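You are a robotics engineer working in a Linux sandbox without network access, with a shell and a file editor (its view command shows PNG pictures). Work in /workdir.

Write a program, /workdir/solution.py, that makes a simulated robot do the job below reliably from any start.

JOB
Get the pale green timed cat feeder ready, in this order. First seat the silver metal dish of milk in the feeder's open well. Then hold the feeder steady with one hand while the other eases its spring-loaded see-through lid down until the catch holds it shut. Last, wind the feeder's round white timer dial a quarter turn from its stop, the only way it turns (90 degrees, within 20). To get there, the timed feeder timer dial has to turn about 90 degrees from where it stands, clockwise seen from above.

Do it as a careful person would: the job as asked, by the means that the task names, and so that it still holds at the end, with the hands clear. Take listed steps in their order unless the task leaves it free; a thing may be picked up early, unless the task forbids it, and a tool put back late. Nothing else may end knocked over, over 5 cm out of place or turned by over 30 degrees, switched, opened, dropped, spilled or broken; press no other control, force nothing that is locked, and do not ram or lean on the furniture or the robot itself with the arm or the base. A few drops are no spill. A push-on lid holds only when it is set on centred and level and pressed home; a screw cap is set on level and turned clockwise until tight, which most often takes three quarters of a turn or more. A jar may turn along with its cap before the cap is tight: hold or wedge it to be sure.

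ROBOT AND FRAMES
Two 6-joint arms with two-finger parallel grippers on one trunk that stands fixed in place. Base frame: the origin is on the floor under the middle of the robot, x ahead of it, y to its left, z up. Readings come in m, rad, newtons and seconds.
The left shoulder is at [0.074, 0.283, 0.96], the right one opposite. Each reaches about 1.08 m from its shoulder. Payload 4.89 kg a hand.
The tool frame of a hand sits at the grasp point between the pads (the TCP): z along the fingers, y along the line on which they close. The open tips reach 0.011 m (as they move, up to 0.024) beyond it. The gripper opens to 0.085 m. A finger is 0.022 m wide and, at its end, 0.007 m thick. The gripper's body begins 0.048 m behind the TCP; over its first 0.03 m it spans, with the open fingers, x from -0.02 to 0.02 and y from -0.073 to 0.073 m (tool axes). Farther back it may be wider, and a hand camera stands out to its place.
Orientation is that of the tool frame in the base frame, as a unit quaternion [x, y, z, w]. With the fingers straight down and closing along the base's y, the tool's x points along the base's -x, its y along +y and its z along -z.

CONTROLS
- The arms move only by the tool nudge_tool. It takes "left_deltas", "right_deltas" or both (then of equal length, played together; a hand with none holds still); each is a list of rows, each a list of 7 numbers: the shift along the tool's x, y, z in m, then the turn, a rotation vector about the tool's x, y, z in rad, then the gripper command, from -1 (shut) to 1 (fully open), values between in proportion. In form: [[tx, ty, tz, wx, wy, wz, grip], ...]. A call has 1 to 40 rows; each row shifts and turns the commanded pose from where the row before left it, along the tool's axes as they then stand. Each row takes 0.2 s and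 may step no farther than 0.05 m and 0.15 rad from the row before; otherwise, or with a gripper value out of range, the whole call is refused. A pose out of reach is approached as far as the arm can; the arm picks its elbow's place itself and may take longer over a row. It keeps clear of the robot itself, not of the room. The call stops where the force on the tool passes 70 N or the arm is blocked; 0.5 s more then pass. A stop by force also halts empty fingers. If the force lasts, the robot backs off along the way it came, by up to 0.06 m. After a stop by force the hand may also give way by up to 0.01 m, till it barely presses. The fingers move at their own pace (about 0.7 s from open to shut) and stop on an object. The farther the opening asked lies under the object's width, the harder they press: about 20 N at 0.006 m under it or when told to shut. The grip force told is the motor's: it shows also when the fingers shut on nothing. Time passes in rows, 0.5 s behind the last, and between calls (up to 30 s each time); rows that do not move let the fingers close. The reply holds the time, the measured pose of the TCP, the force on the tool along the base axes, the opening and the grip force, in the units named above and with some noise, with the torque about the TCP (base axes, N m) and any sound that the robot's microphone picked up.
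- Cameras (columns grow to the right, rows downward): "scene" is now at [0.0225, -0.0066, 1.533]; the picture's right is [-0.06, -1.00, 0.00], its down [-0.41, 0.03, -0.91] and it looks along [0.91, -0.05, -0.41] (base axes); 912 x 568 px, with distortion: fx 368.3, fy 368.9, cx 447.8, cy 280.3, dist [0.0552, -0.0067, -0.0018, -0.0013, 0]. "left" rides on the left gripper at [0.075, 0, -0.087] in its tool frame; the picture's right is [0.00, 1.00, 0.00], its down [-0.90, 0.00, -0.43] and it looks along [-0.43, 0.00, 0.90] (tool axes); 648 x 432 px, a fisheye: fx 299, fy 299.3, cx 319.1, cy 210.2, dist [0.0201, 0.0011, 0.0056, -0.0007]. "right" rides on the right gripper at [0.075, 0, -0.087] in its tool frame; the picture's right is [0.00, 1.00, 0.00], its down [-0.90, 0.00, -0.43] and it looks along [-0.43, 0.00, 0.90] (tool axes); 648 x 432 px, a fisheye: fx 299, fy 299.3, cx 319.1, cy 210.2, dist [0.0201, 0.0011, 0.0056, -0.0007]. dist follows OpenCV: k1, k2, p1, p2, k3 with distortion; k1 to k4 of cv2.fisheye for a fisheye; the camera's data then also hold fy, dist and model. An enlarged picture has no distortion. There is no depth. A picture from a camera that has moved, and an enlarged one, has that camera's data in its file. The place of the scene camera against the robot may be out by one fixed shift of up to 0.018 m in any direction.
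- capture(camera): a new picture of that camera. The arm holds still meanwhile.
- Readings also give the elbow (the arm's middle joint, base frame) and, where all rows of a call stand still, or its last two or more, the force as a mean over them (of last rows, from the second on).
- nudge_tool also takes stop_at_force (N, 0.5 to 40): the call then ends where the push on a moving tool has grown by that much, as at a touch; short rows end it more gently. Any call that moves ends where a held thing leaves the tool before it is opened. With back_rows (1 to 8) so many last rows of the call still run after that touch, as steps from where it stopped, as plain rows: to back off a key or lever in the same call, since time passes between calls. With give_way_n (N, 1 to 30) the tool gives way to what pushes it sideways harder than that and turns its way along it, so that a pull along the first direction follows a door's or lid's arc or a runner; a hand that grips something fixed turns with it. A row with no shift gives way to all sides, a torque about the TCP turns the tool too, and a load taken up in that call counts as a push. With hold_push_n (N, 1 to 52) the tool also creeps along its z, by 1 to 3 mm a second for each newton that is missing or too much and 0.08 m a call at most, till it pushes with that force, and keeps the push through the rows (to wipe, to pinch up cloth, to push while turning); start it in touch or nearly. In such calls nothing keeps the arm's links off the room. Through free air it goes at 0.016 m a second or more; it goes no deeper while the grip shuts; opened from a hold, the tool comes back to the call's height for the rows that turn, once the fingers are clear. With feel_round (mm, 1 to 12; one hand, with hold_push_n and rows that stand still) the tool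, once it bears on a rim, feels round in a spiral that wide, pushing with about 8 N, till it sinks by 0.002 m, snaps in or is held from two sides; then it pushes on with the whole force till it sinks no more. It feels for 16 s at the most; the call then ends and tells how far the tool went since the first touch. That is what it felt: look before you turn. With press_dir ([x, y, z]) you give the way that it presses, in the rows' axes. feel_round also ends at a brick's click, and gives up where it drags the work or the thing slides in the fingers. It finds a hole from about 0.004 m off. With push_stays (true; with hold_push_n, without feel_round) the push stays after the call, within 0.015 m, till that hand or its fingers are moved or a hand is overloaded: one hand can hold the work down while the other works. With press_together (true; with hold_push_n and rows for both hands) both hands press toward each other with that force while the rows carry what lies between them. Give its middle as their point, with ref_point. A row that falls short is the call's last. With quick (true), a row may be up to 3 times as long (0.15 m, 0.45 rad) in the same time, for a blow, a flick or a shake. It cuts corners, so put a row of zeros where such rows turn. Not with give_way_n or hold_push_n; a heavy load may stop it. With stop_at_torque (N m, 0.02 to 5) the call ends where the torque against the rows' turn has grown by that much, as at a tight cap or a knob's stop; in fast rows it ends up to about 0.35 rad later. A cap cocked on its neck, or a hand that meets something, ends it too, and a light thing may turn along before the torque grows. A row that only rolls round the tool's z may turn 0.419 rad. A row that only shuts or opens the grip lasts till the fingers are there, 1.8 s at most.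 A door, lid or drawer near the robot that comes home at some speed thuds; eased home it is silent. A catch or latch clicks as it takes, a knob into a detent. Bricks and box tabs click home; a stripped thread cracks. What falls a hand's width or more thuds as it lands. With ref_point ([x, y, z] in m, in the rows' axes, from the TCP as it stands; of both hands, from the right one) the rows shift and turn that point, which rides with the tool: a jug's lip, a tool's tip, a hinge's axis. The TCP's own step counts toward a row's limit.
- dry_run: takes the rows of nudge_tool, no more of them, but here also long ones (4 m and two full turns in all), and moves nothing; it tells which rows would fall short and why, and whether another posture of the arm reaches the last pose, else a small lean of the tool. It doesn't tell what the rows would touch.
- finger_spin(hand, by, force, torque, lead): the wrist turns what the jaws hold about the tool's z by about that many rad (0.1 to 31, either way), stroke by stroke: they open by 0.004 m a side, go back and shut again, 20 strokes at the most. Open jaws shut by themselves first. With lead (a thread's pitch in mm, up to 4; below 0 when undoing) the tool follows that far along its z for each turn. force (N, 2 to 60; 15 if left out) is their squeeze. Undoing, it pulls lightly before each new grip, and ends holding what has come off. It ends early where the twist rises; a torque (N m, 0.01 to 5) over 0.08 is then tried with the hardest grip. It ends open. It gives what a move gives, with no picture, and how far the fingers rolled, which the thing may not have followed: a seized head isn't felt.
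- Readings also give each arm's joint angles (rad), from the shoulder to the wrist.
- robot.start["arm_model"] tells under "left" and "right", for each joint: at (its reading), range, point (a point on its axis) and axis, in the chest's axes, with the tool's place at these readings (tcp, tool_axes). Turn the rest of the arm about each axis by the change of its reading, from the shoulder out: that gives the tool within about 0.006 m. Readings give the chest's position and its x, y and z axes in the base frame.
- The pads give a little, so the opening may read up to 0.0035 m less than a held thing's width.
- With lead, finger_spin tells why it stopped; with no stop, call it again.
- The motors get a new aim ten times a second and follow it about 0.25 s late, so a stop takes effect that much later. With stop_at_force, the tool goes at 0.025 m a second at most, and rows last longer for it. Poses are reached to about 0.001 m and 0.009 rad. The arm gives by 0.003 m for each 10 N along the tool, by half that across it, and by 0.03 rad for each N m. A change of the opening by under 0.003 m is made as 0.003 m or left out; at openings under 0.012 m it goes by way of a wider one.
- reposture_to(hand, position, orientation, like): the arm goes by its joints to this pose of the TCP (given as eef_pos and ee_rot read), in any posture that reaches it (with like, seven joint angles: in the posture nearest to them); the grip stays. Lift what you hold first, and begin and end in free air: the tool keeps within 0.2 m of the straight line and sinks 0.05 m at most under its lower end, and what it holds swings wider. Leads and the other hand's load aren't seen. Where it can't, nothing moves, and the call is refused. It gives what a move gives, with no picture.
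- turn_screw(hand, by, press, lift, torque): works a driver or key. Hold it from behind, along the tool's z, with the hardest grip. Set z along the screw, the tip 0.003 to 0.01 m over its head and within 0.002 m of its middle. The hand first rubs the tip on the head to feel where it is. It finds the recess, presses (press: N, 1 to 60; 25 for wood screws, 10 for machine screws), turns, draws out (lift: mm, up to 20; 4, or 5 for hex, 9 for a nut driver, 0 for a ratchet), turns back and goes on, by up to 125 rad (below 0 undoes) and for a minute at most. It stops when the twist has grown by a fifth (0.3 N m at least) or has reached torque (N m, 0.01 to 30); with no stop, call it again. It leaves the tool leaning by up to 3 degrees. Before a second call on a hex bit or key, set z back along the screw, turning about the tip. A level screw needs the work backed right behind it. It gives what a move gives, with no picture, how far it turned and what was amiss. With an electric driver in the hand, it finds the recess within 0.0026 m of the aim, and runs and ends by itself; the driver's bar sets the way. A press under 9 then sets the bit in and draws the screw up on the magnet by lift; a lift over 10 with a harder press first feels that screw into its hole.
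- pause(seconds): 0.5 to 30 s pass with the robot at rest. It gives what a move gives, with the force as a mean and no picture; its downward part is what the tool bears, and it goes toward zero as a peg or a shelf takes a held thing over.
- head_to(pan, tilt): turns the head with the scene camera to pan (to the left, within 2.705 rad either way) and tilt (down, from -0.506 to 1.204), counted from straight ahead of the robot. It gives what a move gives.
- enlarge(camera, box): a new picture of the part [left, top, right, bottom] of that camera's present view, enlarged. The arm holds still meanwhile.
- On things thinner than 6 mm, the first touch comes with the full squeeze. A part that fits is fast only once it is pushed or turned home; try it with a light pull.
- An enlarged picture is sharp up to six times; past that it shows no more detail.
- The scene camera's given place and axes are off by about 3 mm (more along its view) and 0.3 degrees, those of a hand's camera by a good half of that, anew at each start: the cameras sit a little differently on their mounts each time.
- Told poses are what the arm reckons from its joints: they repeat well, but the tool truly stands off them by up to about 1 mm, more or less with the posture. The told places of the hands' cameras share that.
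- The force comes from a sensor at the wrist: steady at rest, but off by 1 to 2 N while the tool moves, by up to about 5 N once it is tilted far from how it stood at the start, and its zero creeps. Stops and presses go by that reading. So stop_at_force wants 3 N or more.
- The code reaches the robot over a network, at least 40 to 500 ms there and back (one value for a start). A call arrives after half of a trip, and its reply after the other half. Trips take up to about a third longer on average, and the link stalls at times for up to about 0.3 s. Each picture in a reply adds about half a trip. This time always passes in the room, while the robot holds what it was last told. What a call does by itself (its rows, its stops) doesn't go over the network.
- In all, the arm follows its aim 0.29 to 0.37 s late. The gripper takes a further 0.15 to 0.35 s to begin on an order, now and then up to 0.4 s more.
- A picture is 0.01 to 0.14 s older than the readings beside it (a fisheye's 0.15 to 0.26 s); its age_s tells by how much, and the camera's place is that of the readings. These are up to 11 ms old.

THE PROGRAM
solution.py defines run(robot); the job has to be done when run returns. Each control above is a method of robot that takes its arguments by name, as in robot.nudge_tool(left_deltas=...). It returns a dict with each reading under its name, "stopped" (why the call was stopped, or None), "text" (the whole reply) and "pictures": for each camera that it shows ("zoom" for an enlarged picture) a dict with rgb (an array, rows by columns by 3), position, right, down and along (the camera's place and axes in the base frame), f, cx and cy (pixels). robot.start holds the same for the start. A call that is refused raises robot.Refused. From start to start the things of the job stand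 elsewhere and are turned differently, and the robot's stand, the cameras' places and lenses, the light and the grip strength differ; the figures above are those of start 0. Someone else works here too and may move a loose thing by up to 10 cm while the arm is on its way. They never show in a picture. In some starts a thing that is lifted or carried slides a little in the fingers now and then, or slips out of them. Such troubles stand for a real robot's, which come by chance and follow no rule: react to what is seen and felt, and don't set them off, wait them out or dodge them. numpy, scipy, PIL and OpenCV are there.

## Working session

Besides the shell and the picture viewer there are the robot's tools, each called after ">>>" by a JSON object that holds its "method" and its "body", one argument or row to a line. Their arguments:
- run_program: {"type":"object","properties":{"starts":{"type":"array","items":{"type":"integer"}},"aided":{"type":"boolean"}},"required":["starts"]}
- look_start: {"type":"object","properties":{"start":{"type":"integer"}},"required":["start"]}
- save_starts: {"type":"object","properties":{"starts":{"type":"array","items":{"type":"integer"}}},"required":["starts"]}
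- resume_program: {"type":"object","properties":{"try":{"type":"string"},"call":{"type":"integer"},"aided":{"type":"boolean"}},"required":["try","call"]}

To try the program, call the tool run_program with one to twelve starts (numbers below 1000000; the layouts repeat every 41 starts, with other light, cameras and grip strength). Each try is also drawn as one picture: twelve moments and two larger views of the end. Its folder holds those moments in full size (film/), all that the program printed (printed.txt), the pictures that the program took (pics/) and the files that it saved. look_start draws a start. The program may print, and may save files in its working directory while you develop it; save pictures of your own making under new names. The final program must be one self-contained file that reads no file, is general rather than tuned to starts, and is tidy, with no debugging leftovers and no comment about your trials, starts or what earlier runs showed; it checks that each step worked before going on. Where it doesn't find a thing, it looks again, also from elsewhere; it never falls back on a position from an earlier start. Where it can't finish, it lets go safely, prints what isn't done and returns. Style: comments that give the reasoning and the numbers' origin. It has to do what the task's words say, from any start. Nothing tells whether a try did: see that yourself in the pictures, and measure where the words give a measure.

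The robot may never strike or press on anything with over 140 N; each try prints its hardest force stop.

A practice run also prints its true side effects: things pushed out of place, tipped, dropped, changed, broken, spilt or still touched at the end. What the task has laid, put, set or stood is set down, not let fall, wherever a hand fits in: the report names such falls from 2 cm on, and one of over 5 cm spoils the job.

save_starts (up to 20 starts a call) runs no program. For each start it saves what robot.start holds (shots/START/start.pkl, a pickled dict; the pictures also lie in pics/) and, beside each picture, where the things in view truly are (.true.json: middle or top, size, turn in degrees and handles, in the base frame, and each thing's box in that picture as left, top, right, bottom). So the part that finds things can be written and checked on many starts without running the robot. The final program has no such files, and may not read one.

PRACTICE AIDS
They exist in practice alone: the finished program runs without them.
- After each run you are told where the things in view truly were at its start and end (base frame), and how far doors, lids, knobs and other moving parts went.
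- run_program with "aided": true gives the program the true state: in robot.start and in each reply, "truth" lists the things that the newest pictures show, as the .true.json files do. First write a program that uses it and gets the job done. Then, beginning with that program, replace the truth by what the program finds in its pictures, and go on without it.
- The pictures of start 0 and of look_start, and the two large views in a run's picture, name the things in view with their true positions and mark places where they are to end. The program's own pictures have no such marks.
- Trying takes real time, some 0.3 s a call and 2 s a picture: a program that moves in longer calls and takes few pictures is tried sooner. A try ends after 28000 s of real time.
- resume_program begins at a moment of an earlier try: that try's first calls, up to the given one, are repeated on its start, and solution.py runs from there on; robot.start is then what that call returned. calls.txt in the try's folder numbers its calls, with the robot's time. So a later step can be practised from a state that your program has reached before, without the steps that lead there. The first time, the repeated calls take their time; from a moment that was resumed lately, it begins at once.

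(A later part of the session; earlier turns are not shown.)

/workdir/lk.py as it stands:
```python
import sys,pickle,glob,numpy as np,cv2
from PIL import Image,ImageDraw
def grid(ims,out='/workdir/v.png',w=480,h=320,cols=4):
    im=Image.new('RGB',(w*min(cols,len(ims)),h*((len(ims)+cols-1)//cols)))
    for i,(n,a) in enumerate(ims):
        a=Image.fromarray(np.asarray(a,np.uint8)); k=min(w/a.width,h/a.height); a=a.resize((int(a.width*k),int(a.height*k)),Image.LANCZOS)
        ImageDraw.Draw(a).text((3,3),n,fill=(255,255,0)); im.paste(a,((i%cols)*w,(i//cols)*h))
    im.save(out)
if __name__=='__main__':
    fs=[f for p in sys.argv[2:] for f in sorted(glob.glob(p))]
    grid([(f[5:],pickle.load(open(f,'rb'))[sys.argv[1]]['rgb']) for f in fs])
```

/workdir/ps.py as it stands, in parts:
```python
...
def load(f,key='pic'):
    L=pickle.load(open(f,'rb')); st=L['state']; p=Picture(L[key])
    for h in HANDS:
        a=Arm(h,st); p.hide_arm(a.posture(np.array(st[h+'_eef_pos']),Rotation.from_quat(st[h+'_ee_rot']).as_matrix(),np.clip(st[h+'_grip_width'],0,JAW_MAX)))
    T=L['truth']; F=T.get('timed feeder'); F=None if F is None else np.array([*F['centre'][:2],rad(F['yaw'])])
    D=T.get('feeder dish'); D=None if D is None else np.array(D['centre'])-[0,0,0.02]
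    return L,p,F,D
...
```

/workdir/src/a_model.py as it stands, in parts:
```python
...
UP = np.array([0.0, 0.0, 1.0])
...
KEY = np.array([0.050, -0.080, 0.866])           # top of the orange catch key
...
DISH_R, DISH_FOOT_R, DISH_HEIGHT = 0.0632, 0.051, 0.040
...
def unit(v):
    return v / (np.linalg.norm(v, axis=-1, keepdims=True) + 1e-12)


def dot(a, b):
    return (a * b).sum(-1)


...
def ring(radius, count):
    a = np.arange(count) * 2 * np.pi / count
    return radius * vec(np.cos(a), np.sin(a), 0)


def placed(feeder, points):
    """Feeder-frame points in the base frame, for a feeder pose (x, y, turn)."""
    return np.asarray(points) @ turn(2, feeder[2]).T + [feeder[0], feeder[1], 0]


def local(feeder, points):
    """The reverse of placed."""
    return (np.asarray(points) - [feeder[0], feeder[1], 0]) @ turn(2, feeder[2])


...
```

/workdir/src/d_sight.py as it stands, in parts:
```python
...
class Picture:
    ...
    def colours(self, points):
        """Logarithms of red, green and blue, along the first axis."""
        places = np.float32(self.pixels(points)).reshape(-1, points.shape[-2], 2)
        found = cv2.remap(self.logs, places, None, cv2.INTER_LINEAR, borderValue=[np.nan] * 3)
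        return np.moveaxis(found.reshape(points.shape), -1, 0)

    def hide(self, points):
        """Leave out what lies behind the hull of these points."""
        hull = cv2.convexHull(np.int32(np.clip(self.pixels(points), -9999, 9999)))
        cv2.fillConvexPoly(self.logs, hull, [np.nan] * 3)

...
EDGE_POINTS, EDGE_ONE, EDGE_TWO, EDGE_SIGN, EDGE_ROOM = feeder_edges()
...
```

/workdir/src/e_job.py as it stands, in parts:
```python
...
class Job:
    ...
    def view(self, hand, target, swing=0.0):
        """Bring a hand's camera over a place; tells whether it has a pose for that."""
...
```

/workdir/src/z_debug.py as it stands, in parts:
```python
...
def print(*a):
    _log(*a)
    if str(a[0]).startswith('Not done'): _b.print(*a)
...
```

>>> {"method": "run_program", "body": {
  "starts": [3,4,5,7,9,10,11,12],
  "aided": true
}}

```text
start 3: the program ran to its end; ended at 108 s after 49 calls; force stops 0; side effects: none; picture: runs/011_start3/film.png
truly, at the start (base frame, m): feeder dish middle [0.795, -0.083, 0.838], turned -90.0 degrees; timed feeder well top [0.792, 0.183, 0.811], turned -95.0 degrees; timed feeder middle [0.752, 0.186, 0.83], turned -95.0 degrees; timed feeder lid middle [0.893, 0.174, 0.942], turned to 105.0 degrees (shut 0.0, open 105.0); timed feeder timer dial middle [0.672, 0.227, 0.872], turned to 0.0 degrees (shut 0.0, open 240.0); timed feeder catch key middle [0.668, 0.142, 0.863], slid to -0.0 (shut 0.0, open 0.002); food scale tare button middle [0.691, -0.138, 0.819], slid to -0.0 (shut 0.0, open 0.002)
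truly, at the end (base frame, m): feeder dish middle [0.793, 0.181, 0.831], turned -92.0 degrees; timed feeder well top [0.791, 0.183, 0.811], turned -94.0 degrees; timed feeder middle [0.751, 0.186, 0.83], turned -94.0 degrees; timed feeder lid middle [0.792, 0.182, 0.865], turned to -0.0 degrees (shut 0.0, open 105.0); timed feeder timer dial middle [0.671, 0.227, 0.872], turned to 93.5 degrees (shut 0.0, open 240.0); timed feeder catch key middle [0.667, 0.142, 0.863], slid to -0.0 (shut 0.0, open 0.002); food scale middle [0.777, -0.083, 0.809], turned -90.0 degrees; food scale tare button middle [0.691, -0.138, 0.819], slid to -0.0 (shut 0.0, open 0.002); cat basket middle [0.865, 0.615, 0.947], turned -90.0 degrees
truly, parts that move: timed feeder lid turns from 0 (shut) to 105 (open) degrees: 105 at the start, -0 to 105 on the way, -0 at the end; timed feeder timer dial turns from 0 (shut) to 240 (open) degrees: 0 at the start, 0 to 100 on the way, 93.5 at the end; timed feeder catch key slides from 0 (shut) to 2 (open) mm: -0 at the start, -0 to -0 on the way, -0 at the end; food scale tare button slides from 0 (shut) to 2 (open) mm: -0 at the start, -0 to -0 on the way, -0 at the end; left cat cabinet door turns from 0 (shut) to 105 (open) degrees: 0 at the start, 0 to 0 on the way, 0 at the end

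start 4: the program ran to its end; ended at 129 s after 49 calls; force stops 0; side effects: none; picture: runs/011_start4/film.png
truly, at the start (base frame, m): feeder dish middle [0.845, -0.083, 0.838], turned -90.0 degrees; timed feeder well top [0.863, 0.142, 0.811], turned -78.0 degrees; timed feeder middle [0.824, 0.134, 0.83], turned -78.0 degrees; timed feeder lid middle [0.963, 0.162, 0.942], turned to 105.0 degrees (shut 0.0, open 105.0); timed feeder timer dial middle [0.736, 0.152, 0.872], turned to 0.0 degrees (shut 0.0, open 240.0); food scale tare button middle [0.741, -0.138, 0.819], slid to -0.0 (shut 0.0, open 0.002); timed feeder catch key middle [0.756, 0.069, 0.863], slid to -0.0 (shut 0.0, open 0.002); food bowl middle [0.787, -0.293, 0.821], turned -90.0 degrees; food scale middle [0.827, -0.083, 0.809], turned -90.0 degrees; cat basket middle [0.915, 0.615, 0.947], turned -90.0 degrees
truly, at the end (base frame, m): feeder dish middle [0.854, 0.148, 0.831], turned -93.0 degrees; timed feeder well top [0.857, 0.143, 0.811], turned -79.0 degrees; timed feeder middle [0.817, 0.135, 0.83], turned -79.0 degrees; timed feeder lid middle [0.858, 0.143, 0.865], turned to -0.0 degrees (shut 0.0, open 105.0); timed feeder timer dial middle [0.729, 0.153, 0.872], turned to 92.1 degrees (shut 0.0, open 240.0); timed feeder catch key middle [0.749, 0.071, 0.863], slid to -0.0 (shut 0.0, open 0.002); food scale middle [0.827, -0.083, 0.809], turned -90.0 degrees; food scale tare button middle [0.741, -0.138, 0.819], slid to -0.0 (shut 0.0, open 0.002); kibble jar middle [1.037, -0.1, 0.87], turned -90.0 degrees
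truly, parts that move: timed feeder lid turns from 0 (shut) to 105 (open) degrees: 105 at the start, -0 to 105 on the way, -0 at the end; timed feeder timer dial turns from 0 (shut) to 240 (open) degrees: 0 at the start, 0 to 99.8 on the way, 92.1 at the end; food scale tare button slides from 0 (shut) to 2 (open) mm: -0 at the start, -0 to -0 on the way, -0 at the end; timed feeder catch key slides from 0 (shut) to 2 (open) mm: -0 at the start, -0 to -0 on the way, -0 at the end; left cat cabinet door turns from 0 (shut) to 105 (open) degrees: 0 at the start, 0 to 0 on the way, 0 at the end

start 5: the program ran to its end; ended at 109 s after 50 calls; force stops 0; side effects: none; picture: runs/011_start5/film.png
truly, at the start (base frame, m): feeder dish middle [0.845, -0.101, 0.838], turned -90.0 degrees; timed feeder well top [0.92, 0.196, 0.811], turned -91.0 degrees; timed feeder middle [0.88, 0.197, 0.83], turned -91.0 degrees; timed feeder lid middle [1.022, 0.195, 0.942], turned to 105.0 degrees (shut 0.0, open 105.0); timed feeder timer dial middle [0.797, 0.233, 0.872], turned to 0.0 degrees (shut 0.0, open 240.0); food scale tare button middle [0.741, -0.156, 0.819], slid to -0.0 (shut 0.0, open 0.002)
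truly, at the end (base frame, m): feeder dish middle [0.918, 0.191, 0.831], turned -93.0 degrees; timed feeder well top [0.918, 0.194, 0.811], turned -91.0 degrees; timed feeder middle [0.878, 0.195, 0.83], turned -91.0 degrees; timed feeder lid middle [0.919, 0.193, 0.865], turned to -0.0 degrees (shut 0.0, open 105.0); timed feeder timer dial middle [0.796, 0.232, 0.872], turned to 93.5 degrees (shut 0.0, open 240.0); timed feeder catch key middle [0.797, 0.147, 0.863], slid to -0.0 (shut 0.0, open 0.002); food scale middle [0.827, -0.101, 0.809], turned -90.0 degrees; cat basket middle [0.915, 0.615, 0.947], turned -90.0 degrees; food scale tare button middle [0.741, -0.156, 0.819], slid to -0.0 (shut 0.0, open 0.002)
truly, parts that move: timed feeder lid turns from 0 (shut) to 105 (open) degrees: 105 at the start, -0 to 105 on the way, -0 at the end; timed feeder timer dial turns from 0 (shut) to 240 (open) degrees: 0 at the start, 0 to 100.5 on the way, 93.5 at the end; food scale tare button slides from 0 (shut) to 2 (open) mm: -0 at the start, -0 to -0 on the way, -0 at the end; timed feeder catch key slides from 0 (shut) to 2 (open) mm: -0 at the start, -0 to -0 on the way, -0 at the end; left cat cabinet door turns from 0 (shut) to 105 (open) degrees: 0 at the start, 0 to 0 on the way, 0 at the end

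start 7: the program ran to its end; ended at 124 s after 53 calls; force stops 0; side effects: none; picture: runs/011_start7/film.png
truly, at the start (base frame, m): feeder dish middle [0.795, -0.049, 0.838], turned -90.0 degrees; timed feeder well top [0.811, 0.174, 0.811], turned 180.0 degrees; timed feeder middle [0.811, 0.214, 0.83], turned 180.0 degrees; timed feeder lid middle [0.81, 0.072, 0.942], turned to 105.0 degrees (shut 0.0, open 105.0); timed feeder timer dial middle [0.846, 0.297, 0.872], turned to 0.0 degrees (shut 0.0, open 240.0); timed feeder catch key middle [0.761, 0.294, 0.863], slid to -0.0 (shut 0.0, open 0.002)
truly, at the end (base frame, m): feeder dish middle [0.817, 0.166, 0.831], turned -137.0 degrees; timed feeder well top [0.811, 0.173, 0.811], turned 179.0 degrees; timed feeder middle [0.812, 0.213, 0.83], turned 179.0 degrees; timed feeder lid middle [0.811, 0.171, 0.865], turned to -0.0 degrees (shut 0.0, open 105.0); timed feeder timer dial middle [0.848, 0.295, 0.872], turned to 92.3 degrees (shut 0.0, open 240.0); timed feeder catch key middle [0.763, 0.293, 0.863], slid to -0.0 (shut 0.0, open 0.002); cat basket middle [0.865, 0.665, 0.947], turned -90.0 degrees; food scale middle [0.777, -0.049, 0.809], turned -90.0 degrees; kibble jar middle [0.987, -0.05, 0.87], turned -90.0 degrees; food scale tare button middle [0.691, -0.104, 0.819], slid to -0.0 (shut 0.0, open 0.002)
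truly, parts that move: timed feeder lid turns from 0 (shut) to 105 (open) degrees: 105 at the start, -0 to 105 on the way, -0 at the end; timed feeder timer dial turns from 0 (shut) to 240 (open) degrees: 0 at the start, 0 to 99.8 on the way, 92.3 at the end; timed feeder catch key slides from 0 (shut) to 2 (open) mm: -0 at the start, -0 to -0 on the way, -0 at the end; food scale tare button slides from 0 (shut) to 2 (open) mm: -0 at the start, -0 to -0 on the way, -0 at the end

start 9: the program ran to its end; ended at 130 s after 49 calls; force stops 0; side effects: none; picture: runs/011_start9/film.png
truly, at the start (base frame, m): feeder dish middle [0.895, -0.104, 0.838], turned -90.0 degrees; timed feeder well top [0.929, 0.115, 0.811], turned 145.0 degrees; timed feeder middle [0.952, 0.148, 0.83], turned 145.0 degrees; timed feeder lid middle [0.871, 0.032, 0.942], turned to 105.0 degrees (shut 0.0, open 105.0); timed feeder timer dial middle [1.028, 0.196, 0.872], turned to 0.0 degrees (shut 0.0, open 240.0); food scale tare button middle [0.791, -0.159, 0.819], slid to -0.0 (shut 0.0, open 0.002)
truly, at the end (base frame, m): feeder dish middle [0.923, 0.111, 0.831], turned -136.0 degrees; timed feeder well top [0.928, 0.115, 0.811], turned 145.0 degrees; timed feeder middle [0.951, 0.147, 0.83], turned 145.0 degrees; timed feeder lid middle [0.926, 0.114, 0.865], turned to -0.0 degrees (shut 0.0, open 105.0); timed feeder timer dial middle [1.027, 0.195, 0.872], turned to 94.2 degrees (shut 0.0, open 240.0); timed feeder catch key middle [0.956, 0.242, 0.863], slid to -0.0 (shut 0.0, open 0.002); kibble jar middle [1.087, -0.1, 0.87], turned -90.0 degrees; food scale middle [0.877, -0.104, 0.809], turned -90.0 degrees; cat basket middle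 [0.965, 0.615, 0.947], turned -90.0 degrees; food scale tare button middle [0.791, -0.159, 0.819], slid to -0.0 (shut 0.0, open 0.002)
truly, parts that move: timed feeder lid turns from 0 (shut) to 105 (open) degrees: 105 at the start, -0 to 105 on the way, -0 at the end; timed feeder timer dial turns from 0 (shut) to 240 (open) degrees: 0 at the start, 0 to 101.9 on the way, 94.2 at the end; food scale tare button slides from 0 (shut) to 2 (open) mm: -0 at the start, -0 to -0 on the way, -0 at the end; timed feeder catch key slides from 0 (shut) to 2 (open) mm: -0 at the start, -0 to -0 on the way, -0 at the end

start 10: the program ran to its end; ended at 125 s after 49 calls; force stops 0; side effects: none; picture: runs/011_start10/film.png
truly, at the start (base frame, m): feeder dish middle [0.895, -0.181, 0.838], turned -90.0 degrees; timed feeder well top [0.937, 0.1, 0.811], turned 151.0 degrees; timed feeder middle [0.956, 0.135, 0.83], turned 151.0 degrees; timed feeder lid middle [0.887, 0.011, 0.942], turned to 105.0 degrees (shut 0.0, open 105.0); timed feeder timer dial middle [1.027, 0.191, 0.872], turned to 0.0 degrees (shut 0.0, open 240.0)
truly, at the end (base frame, m): feeder dish middle [0.937, 0.095, 0.831], turned -119.0 degrees; timed feeder well top [0.937, 0.098, 0.811], turned 152.0 degrees; timed feeder middle [0.956, 0.134, 0.83], turned 152.0 degrees; timed feeder lid middle [0.936, 0.097, 0.865], turned to -0.0 degrees (shut 0.0, open 105.0); timed feeder timer dial middle [1.026, 0.19, 0.872], turned to 94.1 degrees (shut 0.0, open 240.0); timed feeder catch key middle [0.95, 0.228, 0.863], slid to -0.0 (shut 0.0, open 0.002); kibble jar middle [1.087, -0.1, 0.87], turned -90.0 degrees; cat basket middle [0.965, 0.615, 0.947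], turned -90.0 degrees; food scale middle [0.877, -0.181, 0.809], turned -90.0 degrees
truly, parts that move: timed feeder lid turns from 0 (shut) to 105 (open) degrees: 105 at the start, -0 to 105 on the way, -0 at the end; timed feeder timer dial turns from 0 (shut) to 240 (open) degrees: 0 at the start, 0 to 100.8 on the way, 94.1 at the end; timed feeder catch key slides from 0 (shut) to 2 (open) mm: -0 at the start, -0 to -0 on the way, -0 at the end; food scale tare button slides from 0 (shut) to 2 (open) mm: -0 at the start, -0 to -0 on the way, -0 at the end

start 11: the program ran to its end; ended at 104 s after 48 calls; force stops 0; side effects: none; picture: runs/011_start11/film.png
truly, at the start (base frame, m): feeder dish middle [0.845, -0.208, 0.838], turned -90.0 degrees; timed feeder well top [0.815, 0.124, 0.811], turned 18.0 degrees; timed feeder middle [0.828, 0.086, 0.83], turned 18.0 degrees; timed feeder lid middle [0.784, 0.22, 0.942], turned to 105.0 degrees (shut 0.0, open 105.0); timed feeder timer dial middle [0.821, -0.004, 0.872], turned to 0.0 degrees (shut 0.0, open 240.0); food scale tare button middle [0.741, -0.263, 0.819], slid to -0.0 (shut 0.0, open 0.002)
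truly, at the end (base frame, m): feeder dish middle [0.808, 0.126, 0.831], turned -88.0 degrees; timed feeder well top [0.812, 0.123, 0.811], turned 18.0 degrees; timed feeder middle [0.824, 0.085, 0.83], turned 18.0 degrees; timed feeder lid middle [0.812, 0.125, 0.865], turned to -0.0 degrees (shut 0.0, open 105.0); timed feeder timer dial middle [0.817, -0.005, 0.872], turned to 91.8 degrees (shut 0.0, open 240.0); timed feeder catch key middle [0.897, 0.024, 0.863], slid to -0.0 (shut 0.0, open 0.002); food scale middle [0.827, -0.208, 0.809], turned -90.0 degrees; kibble jar middle [1.037, -0.1, 0.87], turned -90.0 degrees; food scale tare button middle [0.741, -0.263, 0.819], slid to -0.0 (shut 0.0, open 0.002)
truly, parts that move: timed feeder lid turns from 0 (shut) to 105 (open) degrees: 105 at the start, -0 to 105 on the way, -0 at the end; timed feeder timer dial turns from 0 (shut) to 240 (open) degrees: 0 at the start, 0 to 99.1 on the way, 91.8 at the end; food scale tare button slides from 0 (shut) to 2 (open) mm: -0 at the start, -0 to -0 on the way, -0 at the end; timed feeder catch key slides from 0 (shut) to 2 (open) mm: -0 at the start, -0 to -0 on the way, -0 at the end; spinning cat toy power switch turns from 0 (shut) to 24 (open) degrees: -0 at the start, -0 to -0 on the way, -0 at the end; spinning cat toy arm turns from 0 (shut) to 360 (open) degrees: 0 at the start, 0 to 0 on the way, 0 at the end; left cat cabinet door turns from 0 (shut) to 105 (open) degrees: 0 at the start, 0 to 0 on the way, 0 at the end

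start 12: the program ran to its end; ended at 112 s after 50 calls; force stops 0; side effects: none; picture: runs/011_start12/film.png
truly, at the start (base frame, m): feeder dish middle [0.809, -0.15, 0.838], turned -90.0 degrees; timed feeder well top [0.904, 0.129, 0.811], turned -60.0 degrees; timed feeder middle [0.869, 0.109, 0.83], turned -60.0 degrees; timed feeder lid middle [0.992, 0.179, 0.942], turned to 105.0 degrees (shut 0.0, open 105.0); timed feeder timer dial middle [0.78, 0.098, 0.872], turned to 0.0 degrees (shut 0.0, open 240.0)
truly, at the end (base frame, m): feeder dish middle [0.901, 0.129, 0.831], turned -87.0 degrees; timed feeder well top [0.899, 0.13, 0.811], turned -59.0 degrees; timed feeder middle [0.864, 0.109, 0.83], turned -59.0 degrees; timed feeder lid middle [0.9, 0.13, 0.865], turned to -0.0 degrees (shut 0.0, open 105.0); timed feeder timer dial middle [0.775, 0.097, 0.872], turned to 93.3 degrees (shut 0.0, open 240.0); timed feeder catch key middle [0.821, 0.026, 0.863], slid to -0.0 (shut 0.0, open 0.002); food scale middle [0.791, -0.15, 0.809], turned -90.0 degrees; food scale tare button middle [0.705, -0.205, 0.819], slid to -0.0 (shut 0.0, open 0.002); kibble jar middle [1.037, -0.1, 0.87], turned -90.0 degrees
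truly, parts that move: timed feeder lid turns from 0 (shut) to 105 (open) degrees: 105 at the start, -0 to 105 on the way, -0 at the end; timed feeder timer dial turns from 0 (shut) to 240 (open) degrees: 0 at the start, 0 to 100.3 on the way, 93.3 at the end; timed feeder catch key slides from 0 (shut) to 2 (open) mm: -0 at the start, -0 to -0 on the way, -0 at the end; food scale tare button slides from 0 (shut) to 2 (open) mm: -0 at the start, -0 to -0 on the way, -0 at the end
```

```bash
cd /workdir && cat runs/011_start4/log.txt | cut -c1-220; grep -h -E "FAIL|STOP|!!!|Not done" runs/011*/log.txt | cut -c1-220; grep -h "SEE dish" runs/011*/log.txt | cut -c1-200
```

```text
2.3 travel<park l 7 [0.451 0.4   1.15 ] w 0.0851 F [0.7, -0.3, -0.6] Fo [-0.2, -0.4, 0.2]  
5.2 travel<park r 9 [ 0.45  -0.4    1.149] w 0.0851 F [0.7, -0.3, 0.2] Fo [0.3, -0.4, -0.4]  
   SEE survey (array([0.683, 0.277]), array([ 0.829,  0.148, -1.363]), array([ 0.85 , -0.07 ,  0.818])) [ 5.  13.8 -0.1]
12.4 travel<view l 13 [0.776 0.166 1.063] w 0.0851 F [0.3, -0.1, 0.3] Fo [0.6, -0.6, 0.4]  
   SEE feeder 1 left ok [ 0.82   0.136 -1.366] vs belief [ -8.7 -11.4  -0.2] vs true [-3.7  2.4 -0.3] share 0.99 firm 15.5 n 68
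16.9 travel<park l 13 [0.45  0.4   1.149] w 0.0851 F [0.2, 0.3, 0.2] Fo [0.5, -0.5, 0.6]  
   plan ('right', -1, 0) (0.81, 0.7, array([ 4.259,  4.278, -0.063,  0.023, -0.005,  0.005,  0.097, -0.002, -0.056]))
21.5 set_jaw<travel r 1 [ 0.45  -0.4    1.149] w 0.0297 F [0.7, -0.5, 0.6] Fo [0.5, 0.4, -0.1]  
25.6 travel<take_dish r 15 [ 0.801 -0.155  0.925] w 0.0297 F [0.4, -0.6, 0.5] Fo [0.2, 0.0, 0.2]  
   SEE feeder 2 scene ok [ 0.821  0.134 -1.375] vs belief [ 0.7 -2.4 -0.5] vs true [-3.   0.1 -0.8] share 0.84 firm 8.2 n 64
   SEE dish 3 right ok [ 0.846 -0.082  0.818] vs belief [ 4.2 -0.5  0.3] vs true (array([0.6, 1.4, 0.3]), 0) tilt [0.8 0.5] share 1.00 n 34
29.2 take_dish<seat_dish r 4 [ 0.81  -0.147  0.897] w 0.0297 F [0.2, -0.4, 0.4] Fo [0.4, -0.1, 0.0]  
32.3 take_dish<seat_dish r 10 [ 0.818 -0.138  0.859] w 0.0297 F [0.5, -0.7, 0.3] Fo [0.3, -0.2, 0.1]  
34.1 set_jaw<take_dish r 1 [ 0.818 -0.138  0.858] w 0.0053 F [0.6, -0.7, 0.8] Fo [0.3, -0.1, 0.1]  
36.0 bring_dish<seat_dish r 4 [ 0.817 -0.138  0.882] w 0.0053 F [0.3, -0.3, -1.1] Fo [0.3, -0.1, 0.1]  
40.0 bring_dish<seat_dish r 14 [0.834 0.089 0.923] w 0.0053 F [0.5, -1.2, -0.9] Fo [0.0, -0.3, 0.3]  
   SEE feeder 4 right FAIL [ 0.824  0.133 -1.376] vs belief [ 2.7 -0.7 -0.1] vs true [-0.3 -0.6 -0.8] share 0.87 firm 1.0 n 27
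   SEE feeder 5 scene ok [ 0.82   0.137 -1.357] vs belief [-1.2  2.6  1. ] vs true [-4.2  2.7  0.2] share 0.94 firm 8.4 n 61
   SEE dish 6 right ok [0.86  0.143 0.889] vs belief [-1.4 -1.9  6.5] vs true (array([-1.9, -1. ,  4.1]), 2) tilt [-0.5  0.4] share 0.92 n 23
43.7 lower_dish<bring_dish r 2 [0.833 0.092 0.924] w 0.0053 F [0.8, -0.7, -0.9] Fo [0.0, -0.1, 0.1]  
47.4 lower_dish<bring_dish r 13 [0.833 0.091 0.864] w 0.0053 F [0.5, -0.5, -0.4] Fo [0.1, -0.2, 0.2]  
50.8 lower_dish<bring_dish r 16 [0.833 0.092 0.852] w 0.0053 F [0.6, -0.6, 1.1] Fo [-0.1, -0.3, -0.1] TOUCH 
52.5 set_jaw<release_dish r 1 [0.833 0.092 0.852] w 0.0129 F [0.4, -0.3, 1.0] Fo [0.0, -0.3, 0.1]  
54.5 back_off<release_dish r 5 [0.82  0.074 0.918] w 0.0129 F [0.6, -0.6, -0.1] Fo [0.0, -0.2, 0.3]  
   SEE feeder 7 right ok [ 0.823  0.137 -1.345] vs belief [3.1 0.7 0.7] vs true [-1.   3.3  0.9] share 0.86 firm 4.6 n 38
   SEE dish 8 right ok [0.861 0.149 0.812] vs belief [1.2 0.2 0.3] vs true (array([1.4, 1.5, 0.6]), 0) tilt [0.7 1.2] share 1.00 n 34
   plan right (0.02, 0.95, array([ 0.022, -0.112,  0.146,  0.109, -3.014,  2.105, -0.037,  0.148, -1.165,  0.723,  2.297, -0.019, -0.018, -0.04 ,  0.004,  0.37 ]))
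59.7 set_jaw<travel r 1 [0.82  0.074 0.918] w 0.0 F [0.7, -0.8, 0.2] Fo [0.1, -0.1, 0.4]  
67.0 travel<hold_feeder r 28 [0.718 0.091 0.925] w 0.0 F [0.1, -0.7, 0.8] Fo [0.2, -0.2, 0.2]  
   SEE feeder 9 right ok [ 0.824  0.135 -1.36 ] vs belief [ 1.4 -1.9 -0.8] vs true [0.4 1.4 0.1] share 0.90 firm 3.6 n 45
69.7 hold_feeder<shut_lid r 4 [0.719 0.09  0.901] w 0.0 F [0.1, -0.4, 0.3] Fo [0.0, -0.1, 0.1]  
72.9 hold_feeder<shut_lid r 15 [0.719 0.09  0.885] w 0.0 F [0.0, -0.3, 1.4] Fo [0.1, 0.3, 0.1] TOUCH 
75.0 hold_feeder<shut_lid r 5 [0.719 0.09  0.885] w 0.0 F [-1.1, -1.2, 7.8] Fo [0.2, 0.1, 0.3]  
77.1 set_jaw<travel l 1 [0.451 0.4   1.149] w 0.0 F [0.1, 0.0, 0.4] Fo [-1.1, -1.2, 7.9]  
83.8 travel<ease_lid l 27 [0.986 0.266 1.057] w 0.0 F [-0.1, 0.6, -0.5] Fo [-1.3, -1.1, 7.7]  
88.1 ease_lid<shut_lid l 16 [1.004 0.223 1.004] w 0.0 F [-0.5, 0.9, -0.4] Fo [-1.1, -0.9, 7.7]  
93.2 ease_lid<shut_lid l 20 [0.801 0.198 0.897] w 0.0 F [0.1, 0.8, -0.1] Fo [-0.9, -1.3, 7.8]  {'heard': 'click'}
95.5 ease_lid<shut_lid l 10 [0.801 0.198 0.892] w 0.0 F [1.2, 0.3, 1.6] Fo [-0.9, -1.0, 7.9] TOUCH 
97.4 ease_lid<shut_lid l 4 [0.801 0.199 0.928] w 0.0 F [0.2, 0.3, -1.1] Fo [-0.8, -1.0, 7.4]  
103.2 travel<park l 24 [0.451 0.401 1.151] w 0.0 F [0.8, 0.3, -0.3] Fo [-0.5, -1.0, 7.1]  
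105.1 shut_lid<<module> r 4 [0.719 0.09  0.921] w 0.0 F [-0.5, -0.4, 0.1] Fo [0.7, 0.1, -0.3]  
   plan left (0.0, 1.1, array([-0.72,  0.  ]))
110.8 travel<park r 22 [ 0.452 -0.402  1.149] w 0.0 F [0.7, -0.4, 0.7] Fo [0.6, 0.6, -0.1]  
114.5 travel<take_dial l 13 [0.736 0.152 0.942] w 0.0465 F [0.8, 0.0, 0.4] Fo [0.7, -0.6, 0.5]  
   SEE feeder 10 left ok [ 0.82   0.135 -1.387] vs belief [-4.3 -0.2 -1.6] vs true [-3.9  1.2 -1.5] share 0.94 firm 11.5 n 44
117.1 take_dial<wind_dial l 4 [0.732 0.155 0.921] w 0.0465 F [0.6, 0.3, 0.7] Fo [0.6, -0.7, 0.6]  
119.6 take_dial<wind_dial l 7 [0.732 0.154 0.89 ] w 0.0465 F [0.3, 0.4, 0.7] Fo [0.7, -0.4, 0.4]  
122.2 set_jaw<take_dial l 1 [0.732 0.154 0.891] w 0.0276 F [0.4, -1.1, 0.7] Fo [0.6, -0.5, 0.5]  
126.0 wind_dial<<module> l 14 [0.733 0.155 0.891] w 0.0276 F [-1.7, 0.9, 3.1] Fo [0.4, -0.5, 0.5]  
128.8 leave<wind_dial l 5 [0.695 0.17  0.97 ] w 0.0455 F [0.5, -0.7, 0.4] Fo [0.6, -0.5, 0.6]  
   SEE feeder 4 left FAIL [ 0.872  0.11  -1.04 ] vs belief [ 3.4  1.6 -0.4] vs true [3.1 0.9 0.4] share 0.96 firm 1.2 n 26
   SEE feeder 4 right FAIL [ 0.75   0.185 -1.657] vs belief [-2.3  0.4  0.3] vs true [-1.9 -1.   0.1] share 0.89 firm 0.8 n 25
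   SEE feeder 4 right FAIL [ 0.824  0.133 -1.376] vs belief [ 2.7 -0.7 -0.1] vs true [-0.3 -0.6 -0.8] share 0.87 firm 1.0 n 27
   SEE feeder 4 left FAIL [ 0.88   0.199 -1.566] vs belief [ 1.3 -0.3  1.1] vs true [0.1 2.2 1.3] share 0.96 firm 1.2 n 26
   SEE feeder 2 scene FAIL [0.81  0.203 3.146] vs belief [-0.2 -8.4  0.4] vs true [ -1.2 -11.1   0.2] share 0.51 firm 1.8 n 19
   SEE feeder 3 left FAIL [0.802 0.206 3.18 ] vs belief [-7.7 -5.4  2.3] vs true [-8.7 -8.1  2.2] share 1.00 firm 0.1 n 9
   SEE feeder 6 left FAIL [0.81  0.214 3.137] vs belief [-0.8  0.1  0.1] vs true [-1.1  0.5 -0.3] share 1.00 firm 1.3 n 30
   SEE dish 3 left ok [ 0.899 -0.181  0.815] vs belief [ 3.8  3.6 -3.3] vs true (array([ 3.6,  0.2, -3.3]), 0) tilt [ 0.1 -1.1] share 1.00 n 35
   SEE dish 5 left ok [0.937 0.089 0.881] vs belief [ 1.1  0.5 -2.1] vs true (array([ 2.3,  0.4, -1.7]), 2) tilt [-2.4 -0.5] share 1.00 n 25
   SEE dish 7 left ok [0.94  0.094 0.808] vs belief [ 2.2 -1.9 -6.6] vs true (array([ 3.4, -2.4, -3.3]), 0) tilt [-0.  -0.8] share 1.00 n 34
   SEE dish 3 right ok [ 0.844 -0.208  0.817] vs belief [-1.4 -0.9 -0.6] vs true (array([-1.4, -0.1, -0.6]), 0) tilt [ 0.6 -0.2] share 1.00 n 34
   SEE dish 5 right ok [0.817 0.126 0.885] vs belief [-0.5  0.2  3.5] vs true (array([-0.1,  1.5,  0.1]), 2) tilt [ 0.7 -0.3] share 0.96 n 24
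   SEE dish 7 right ok [0.809 0.127 0.81 ] vs belief [-3.  -1.4 -0.4] vs true (array([-1.3,  1.2, -0.9]), 0) tilt [-0.2 -0.4] share 1.00 n 35
   SEE dish 3 left ok [ 0.814 -0.149  0.813] vs belief [ 3.6  5.5 -5. ] vs true (array([ 4.7,  0.8, -5. ]), 0) tilt [ 0.1 -0.8] share 1.00 n 34
   SEE dish 6 left ok [0.912 0.13  0.885] vs belief [5.6 2.3 2.1] vs true (array([ 7.7,  0.1, -6.4]), 2) tilt [-0.2 -3.7] share 0.84 n 21
   SEE dish 8 left ok [0.908 0.129 0.807] vs belief [ 1.5  2.7 -1.1] vs true (array([ 4.1,  0.5, -4.2]), 0) tilt [ 0.1 -0.3] share 1.00 n 33
   SEE dish 3 right ok [ 0.795 -0.083  0.819] vs belief [-2.9  1.2  0.9] vs true (array([-0.4, -0.4,  0.9]), 0) tilt [0.2 0.1] share 1.00 n 35
   SEE dish 6 right ok [0.793 0.179 0.888] vs belief [-0.2 -3.6  4.7] vs true (array([-0.8, -0.2,  3.1]), 3) tilt [ 0.1 -0.3] share 0.87 n 20
   SEE dish 8 right ok [0.794 0.181 0.81 ] vs belief [ 0.5 -2.6 -1.6] vs true (array([ 0.2, -0.1, -0.7]), 0) tilt [ 1.2 -0.8] share 1.00 n 34
   SEE dish 3 right ok [ 0.846 -0.082  0.818] vs belief [ 4.2 -0.5  0.3] vs true (array([0.6, 1.4, 0.3]), 0) tilt [0.8 0.5] share 1.00 n 34
   SEE dish 6 right ok [0.86  0.143 0.889] vs belief [-1.4 -1.9  6.5] vs true (array([-1.9, -1. ,  4.1]), 2) tilt [-0.5  0.4] share 0.92 n 23
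   SEE dish 8 right ok [0.861 0.149 0.812] vs belief [1.2 0.2 0.3] vs true (array([1.4, 1.5, 0.6]), 0) tilt [0.7 1.2] share 1.00 n 34
   SEE dish 3 left ok [ 0.847 -0.1    0.813] vs belief [ 6.1 -4.2 -5.4] vs true (array([ 2. ,  0.7, -5.4]), 0) tilt [-0. -1.] share 1.00 n 35
   SEE dish 6 left ok [0.923 0.194 0.877] vs belief [ 1.6 -2.2 -5.6] vs true (array([ 3.2, -0.9, -6.3]), 3) tilt [-0.9 -2.2] share 0.88 n 23
   SEE dish 8 left ok [0.921 0.195 0.807] vs belief [-1.2 -0.1 -6.3] vs true (array([ 1.1,  1. , -3.6]), 0) tilt [-0.1  0.5] share 1.00 n 35
   SEE dish 5 left ok [ 0.795 -0.05   0.816] vs belief [ 0.   4.  -2.5] vs true (array([-0.4, -0.8, -2.5]), 0) tilt [ 0.4 -0.1] share 1.00 n 35
   SEE dish 8 left ok [0.807 0.177 0.889] vs belief [-5.2  3.9  5.7] vs true (array([-3.5,  2.9,  0.2]), 3) tilt [-0.2 -2. ] share 0.96 n 24
   SEE dish 10 left ok [0.815 0.168 0.81 ] vs belief [ 2.8 -1.6 -4.8] vs true (array([-1.1,  0.7, -0.9]), 0) tilt [ 0.4 -0.7] share 1.00 n 34
   SEE dish 3 left ok [ 0.893 -0.106  0.82 ] vs belief [ 1.7 -2.2  2.4] vs true (array([-1.6, -2. ,  2.4]), 0) tilt [-0.1 -0.3] share 1.00 n 35
   SEE dish 5 left ok [0.922 0.108 0.884] vs belief [-1.4  0.2  1.1] vs true (array([-1.9, -1.8,  1.9]), 2) tilt [-2.2 -0.9] share 1.00 n 24
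   SEE dish 7 left ok [0.922 0.111 0.814] vs belief [-1.8  1.2 -0.5] vs true (array([-1.8, -0.8,  2.9]), 0) tilt [-0.7  0.4] share 1.00 n 34
```

View /workdir/runs/011_start4/film.png

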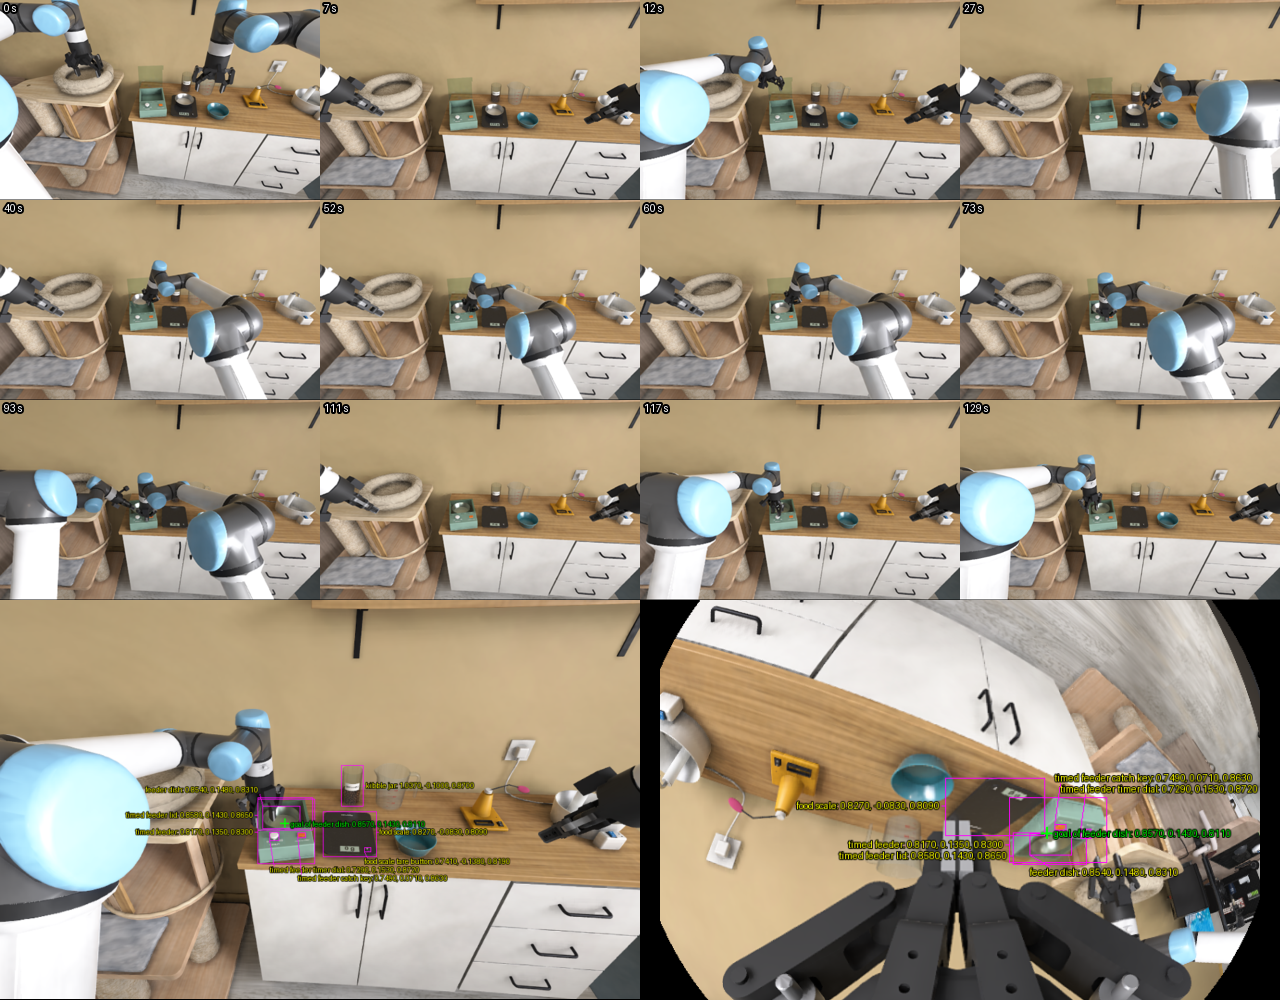

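```bash
cd /workdir && cat > cal.py <<'E'
from ps import *
data=[]
for f in sorted(glob.glob('runs/01[01]*/look_*feeder_[lr]*')):
    L,p,F,D=load(f)
    if F is None: continue
    if D is not None and D[2]>0.86: p.hide(D+np.vstack([ring(DISH_R+0.004,16)+UP*DISH_HEIGHT,ring(DISH_FOOT_R+0.004,16)]))
    data.append((f,p,F))
# per edge point: offset of the colour step, square to the line of sight
rows=[];ys=[];who=[]
ts=np.arange(-0.007,0.00701,0.00025)
def feat(i):
    P,a,b=EDGE_POINTS[i],EDGE_ONE[i],EDGE_TWO[i]
    part='body' if EDGE_SIGN[i]>0 else 'key' if np.linalg.norm(P-KEY)<0.03 else 'dial'
    return part
names=[]
def nm(part,n):
    if part=='dial' and abs(n[2])<0.5: return None
    k=np.abs(n).argmax(); return part+('+' if n[k]>0 else '-')+'xyz'[k]
recs=[]
for f,p,F in data:
    cam=local(F,p.position); view=cam-EDGE_POINTS
    outline=(dot(view,EDGE_ONE)>0)!=(dot(view,EDGE_TWO)>0)
    for i in np.where(outline)[0]:
        n=unit(np.cross(np.cross(EDGE_ONE[i],EDGE_TWO[i]),view[i])); n*=np.sign(n@(EDGE_ONE[i]+EDGE_TWO[i]))
        r,g,_=p.colours(placed(F,EDGE_POINTS[i]+ts[:,None]*n)[None])[:,0]
        v=-(g-r)*EDGE_SIGN[i]
        if not np.isfinite(v).all(): continue
        d=np.convolve(v,np.r_[np.ones(4),-np.ones(4)]/4,'valid'); k=d.argmax()
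        if d[k]<0.1 or k in(0,len(d)-1): continue
        part=feat(i); co={}
        for m in (EDGE_ONE[i],EDGE_TWO[i]):
            if nm(part,m): co[nm(part,m)]=m@n
            else: co.update(dialr=m@n,dialx=n[0],dialy=n[1])
        recs.append((co,(ts[k+3]+ts[k+4])/2,f))
names=sorted({k for c,_,_ in recs for k in c})
A=np.array([[c.get(k,0) for k in names] for c,_,_ in recs]); y=np.array([r[1] for r in recs])*1000
w=np.ones(len(y))
for _ in range(10):
    x=np.linalg.lstsq(A*w[:,None],y*w,rcond=None)[0]; e=y-A@x; w=1/np.sqrt(1+(e/2)**2)
print(len(y),'rms',e.std())
for k,v,n in zip(names,x,(A**2).sum(0)): print(k,round(v,2),int(n))
E
OMP_NUM_THREADS=1 python3 cal.py
```

```text
1859 rms 1.7077660160054433
body+x 2.33 245
body+y 4.28 67
body+z -1.9 253
body-x 2.93 266
body-y 2.03 181
body-z -0.91 10
dial+z -1.67 7
dial-z 2.19 3
dialr -0.24 120
dialx 0.02 56
dialy 0.14 63
key+x 0.33 142
key+y 0.13 147
key+z -0.98 60
key-x -0.34 159
key-y 0.07 147
key-z 0.24 43
```

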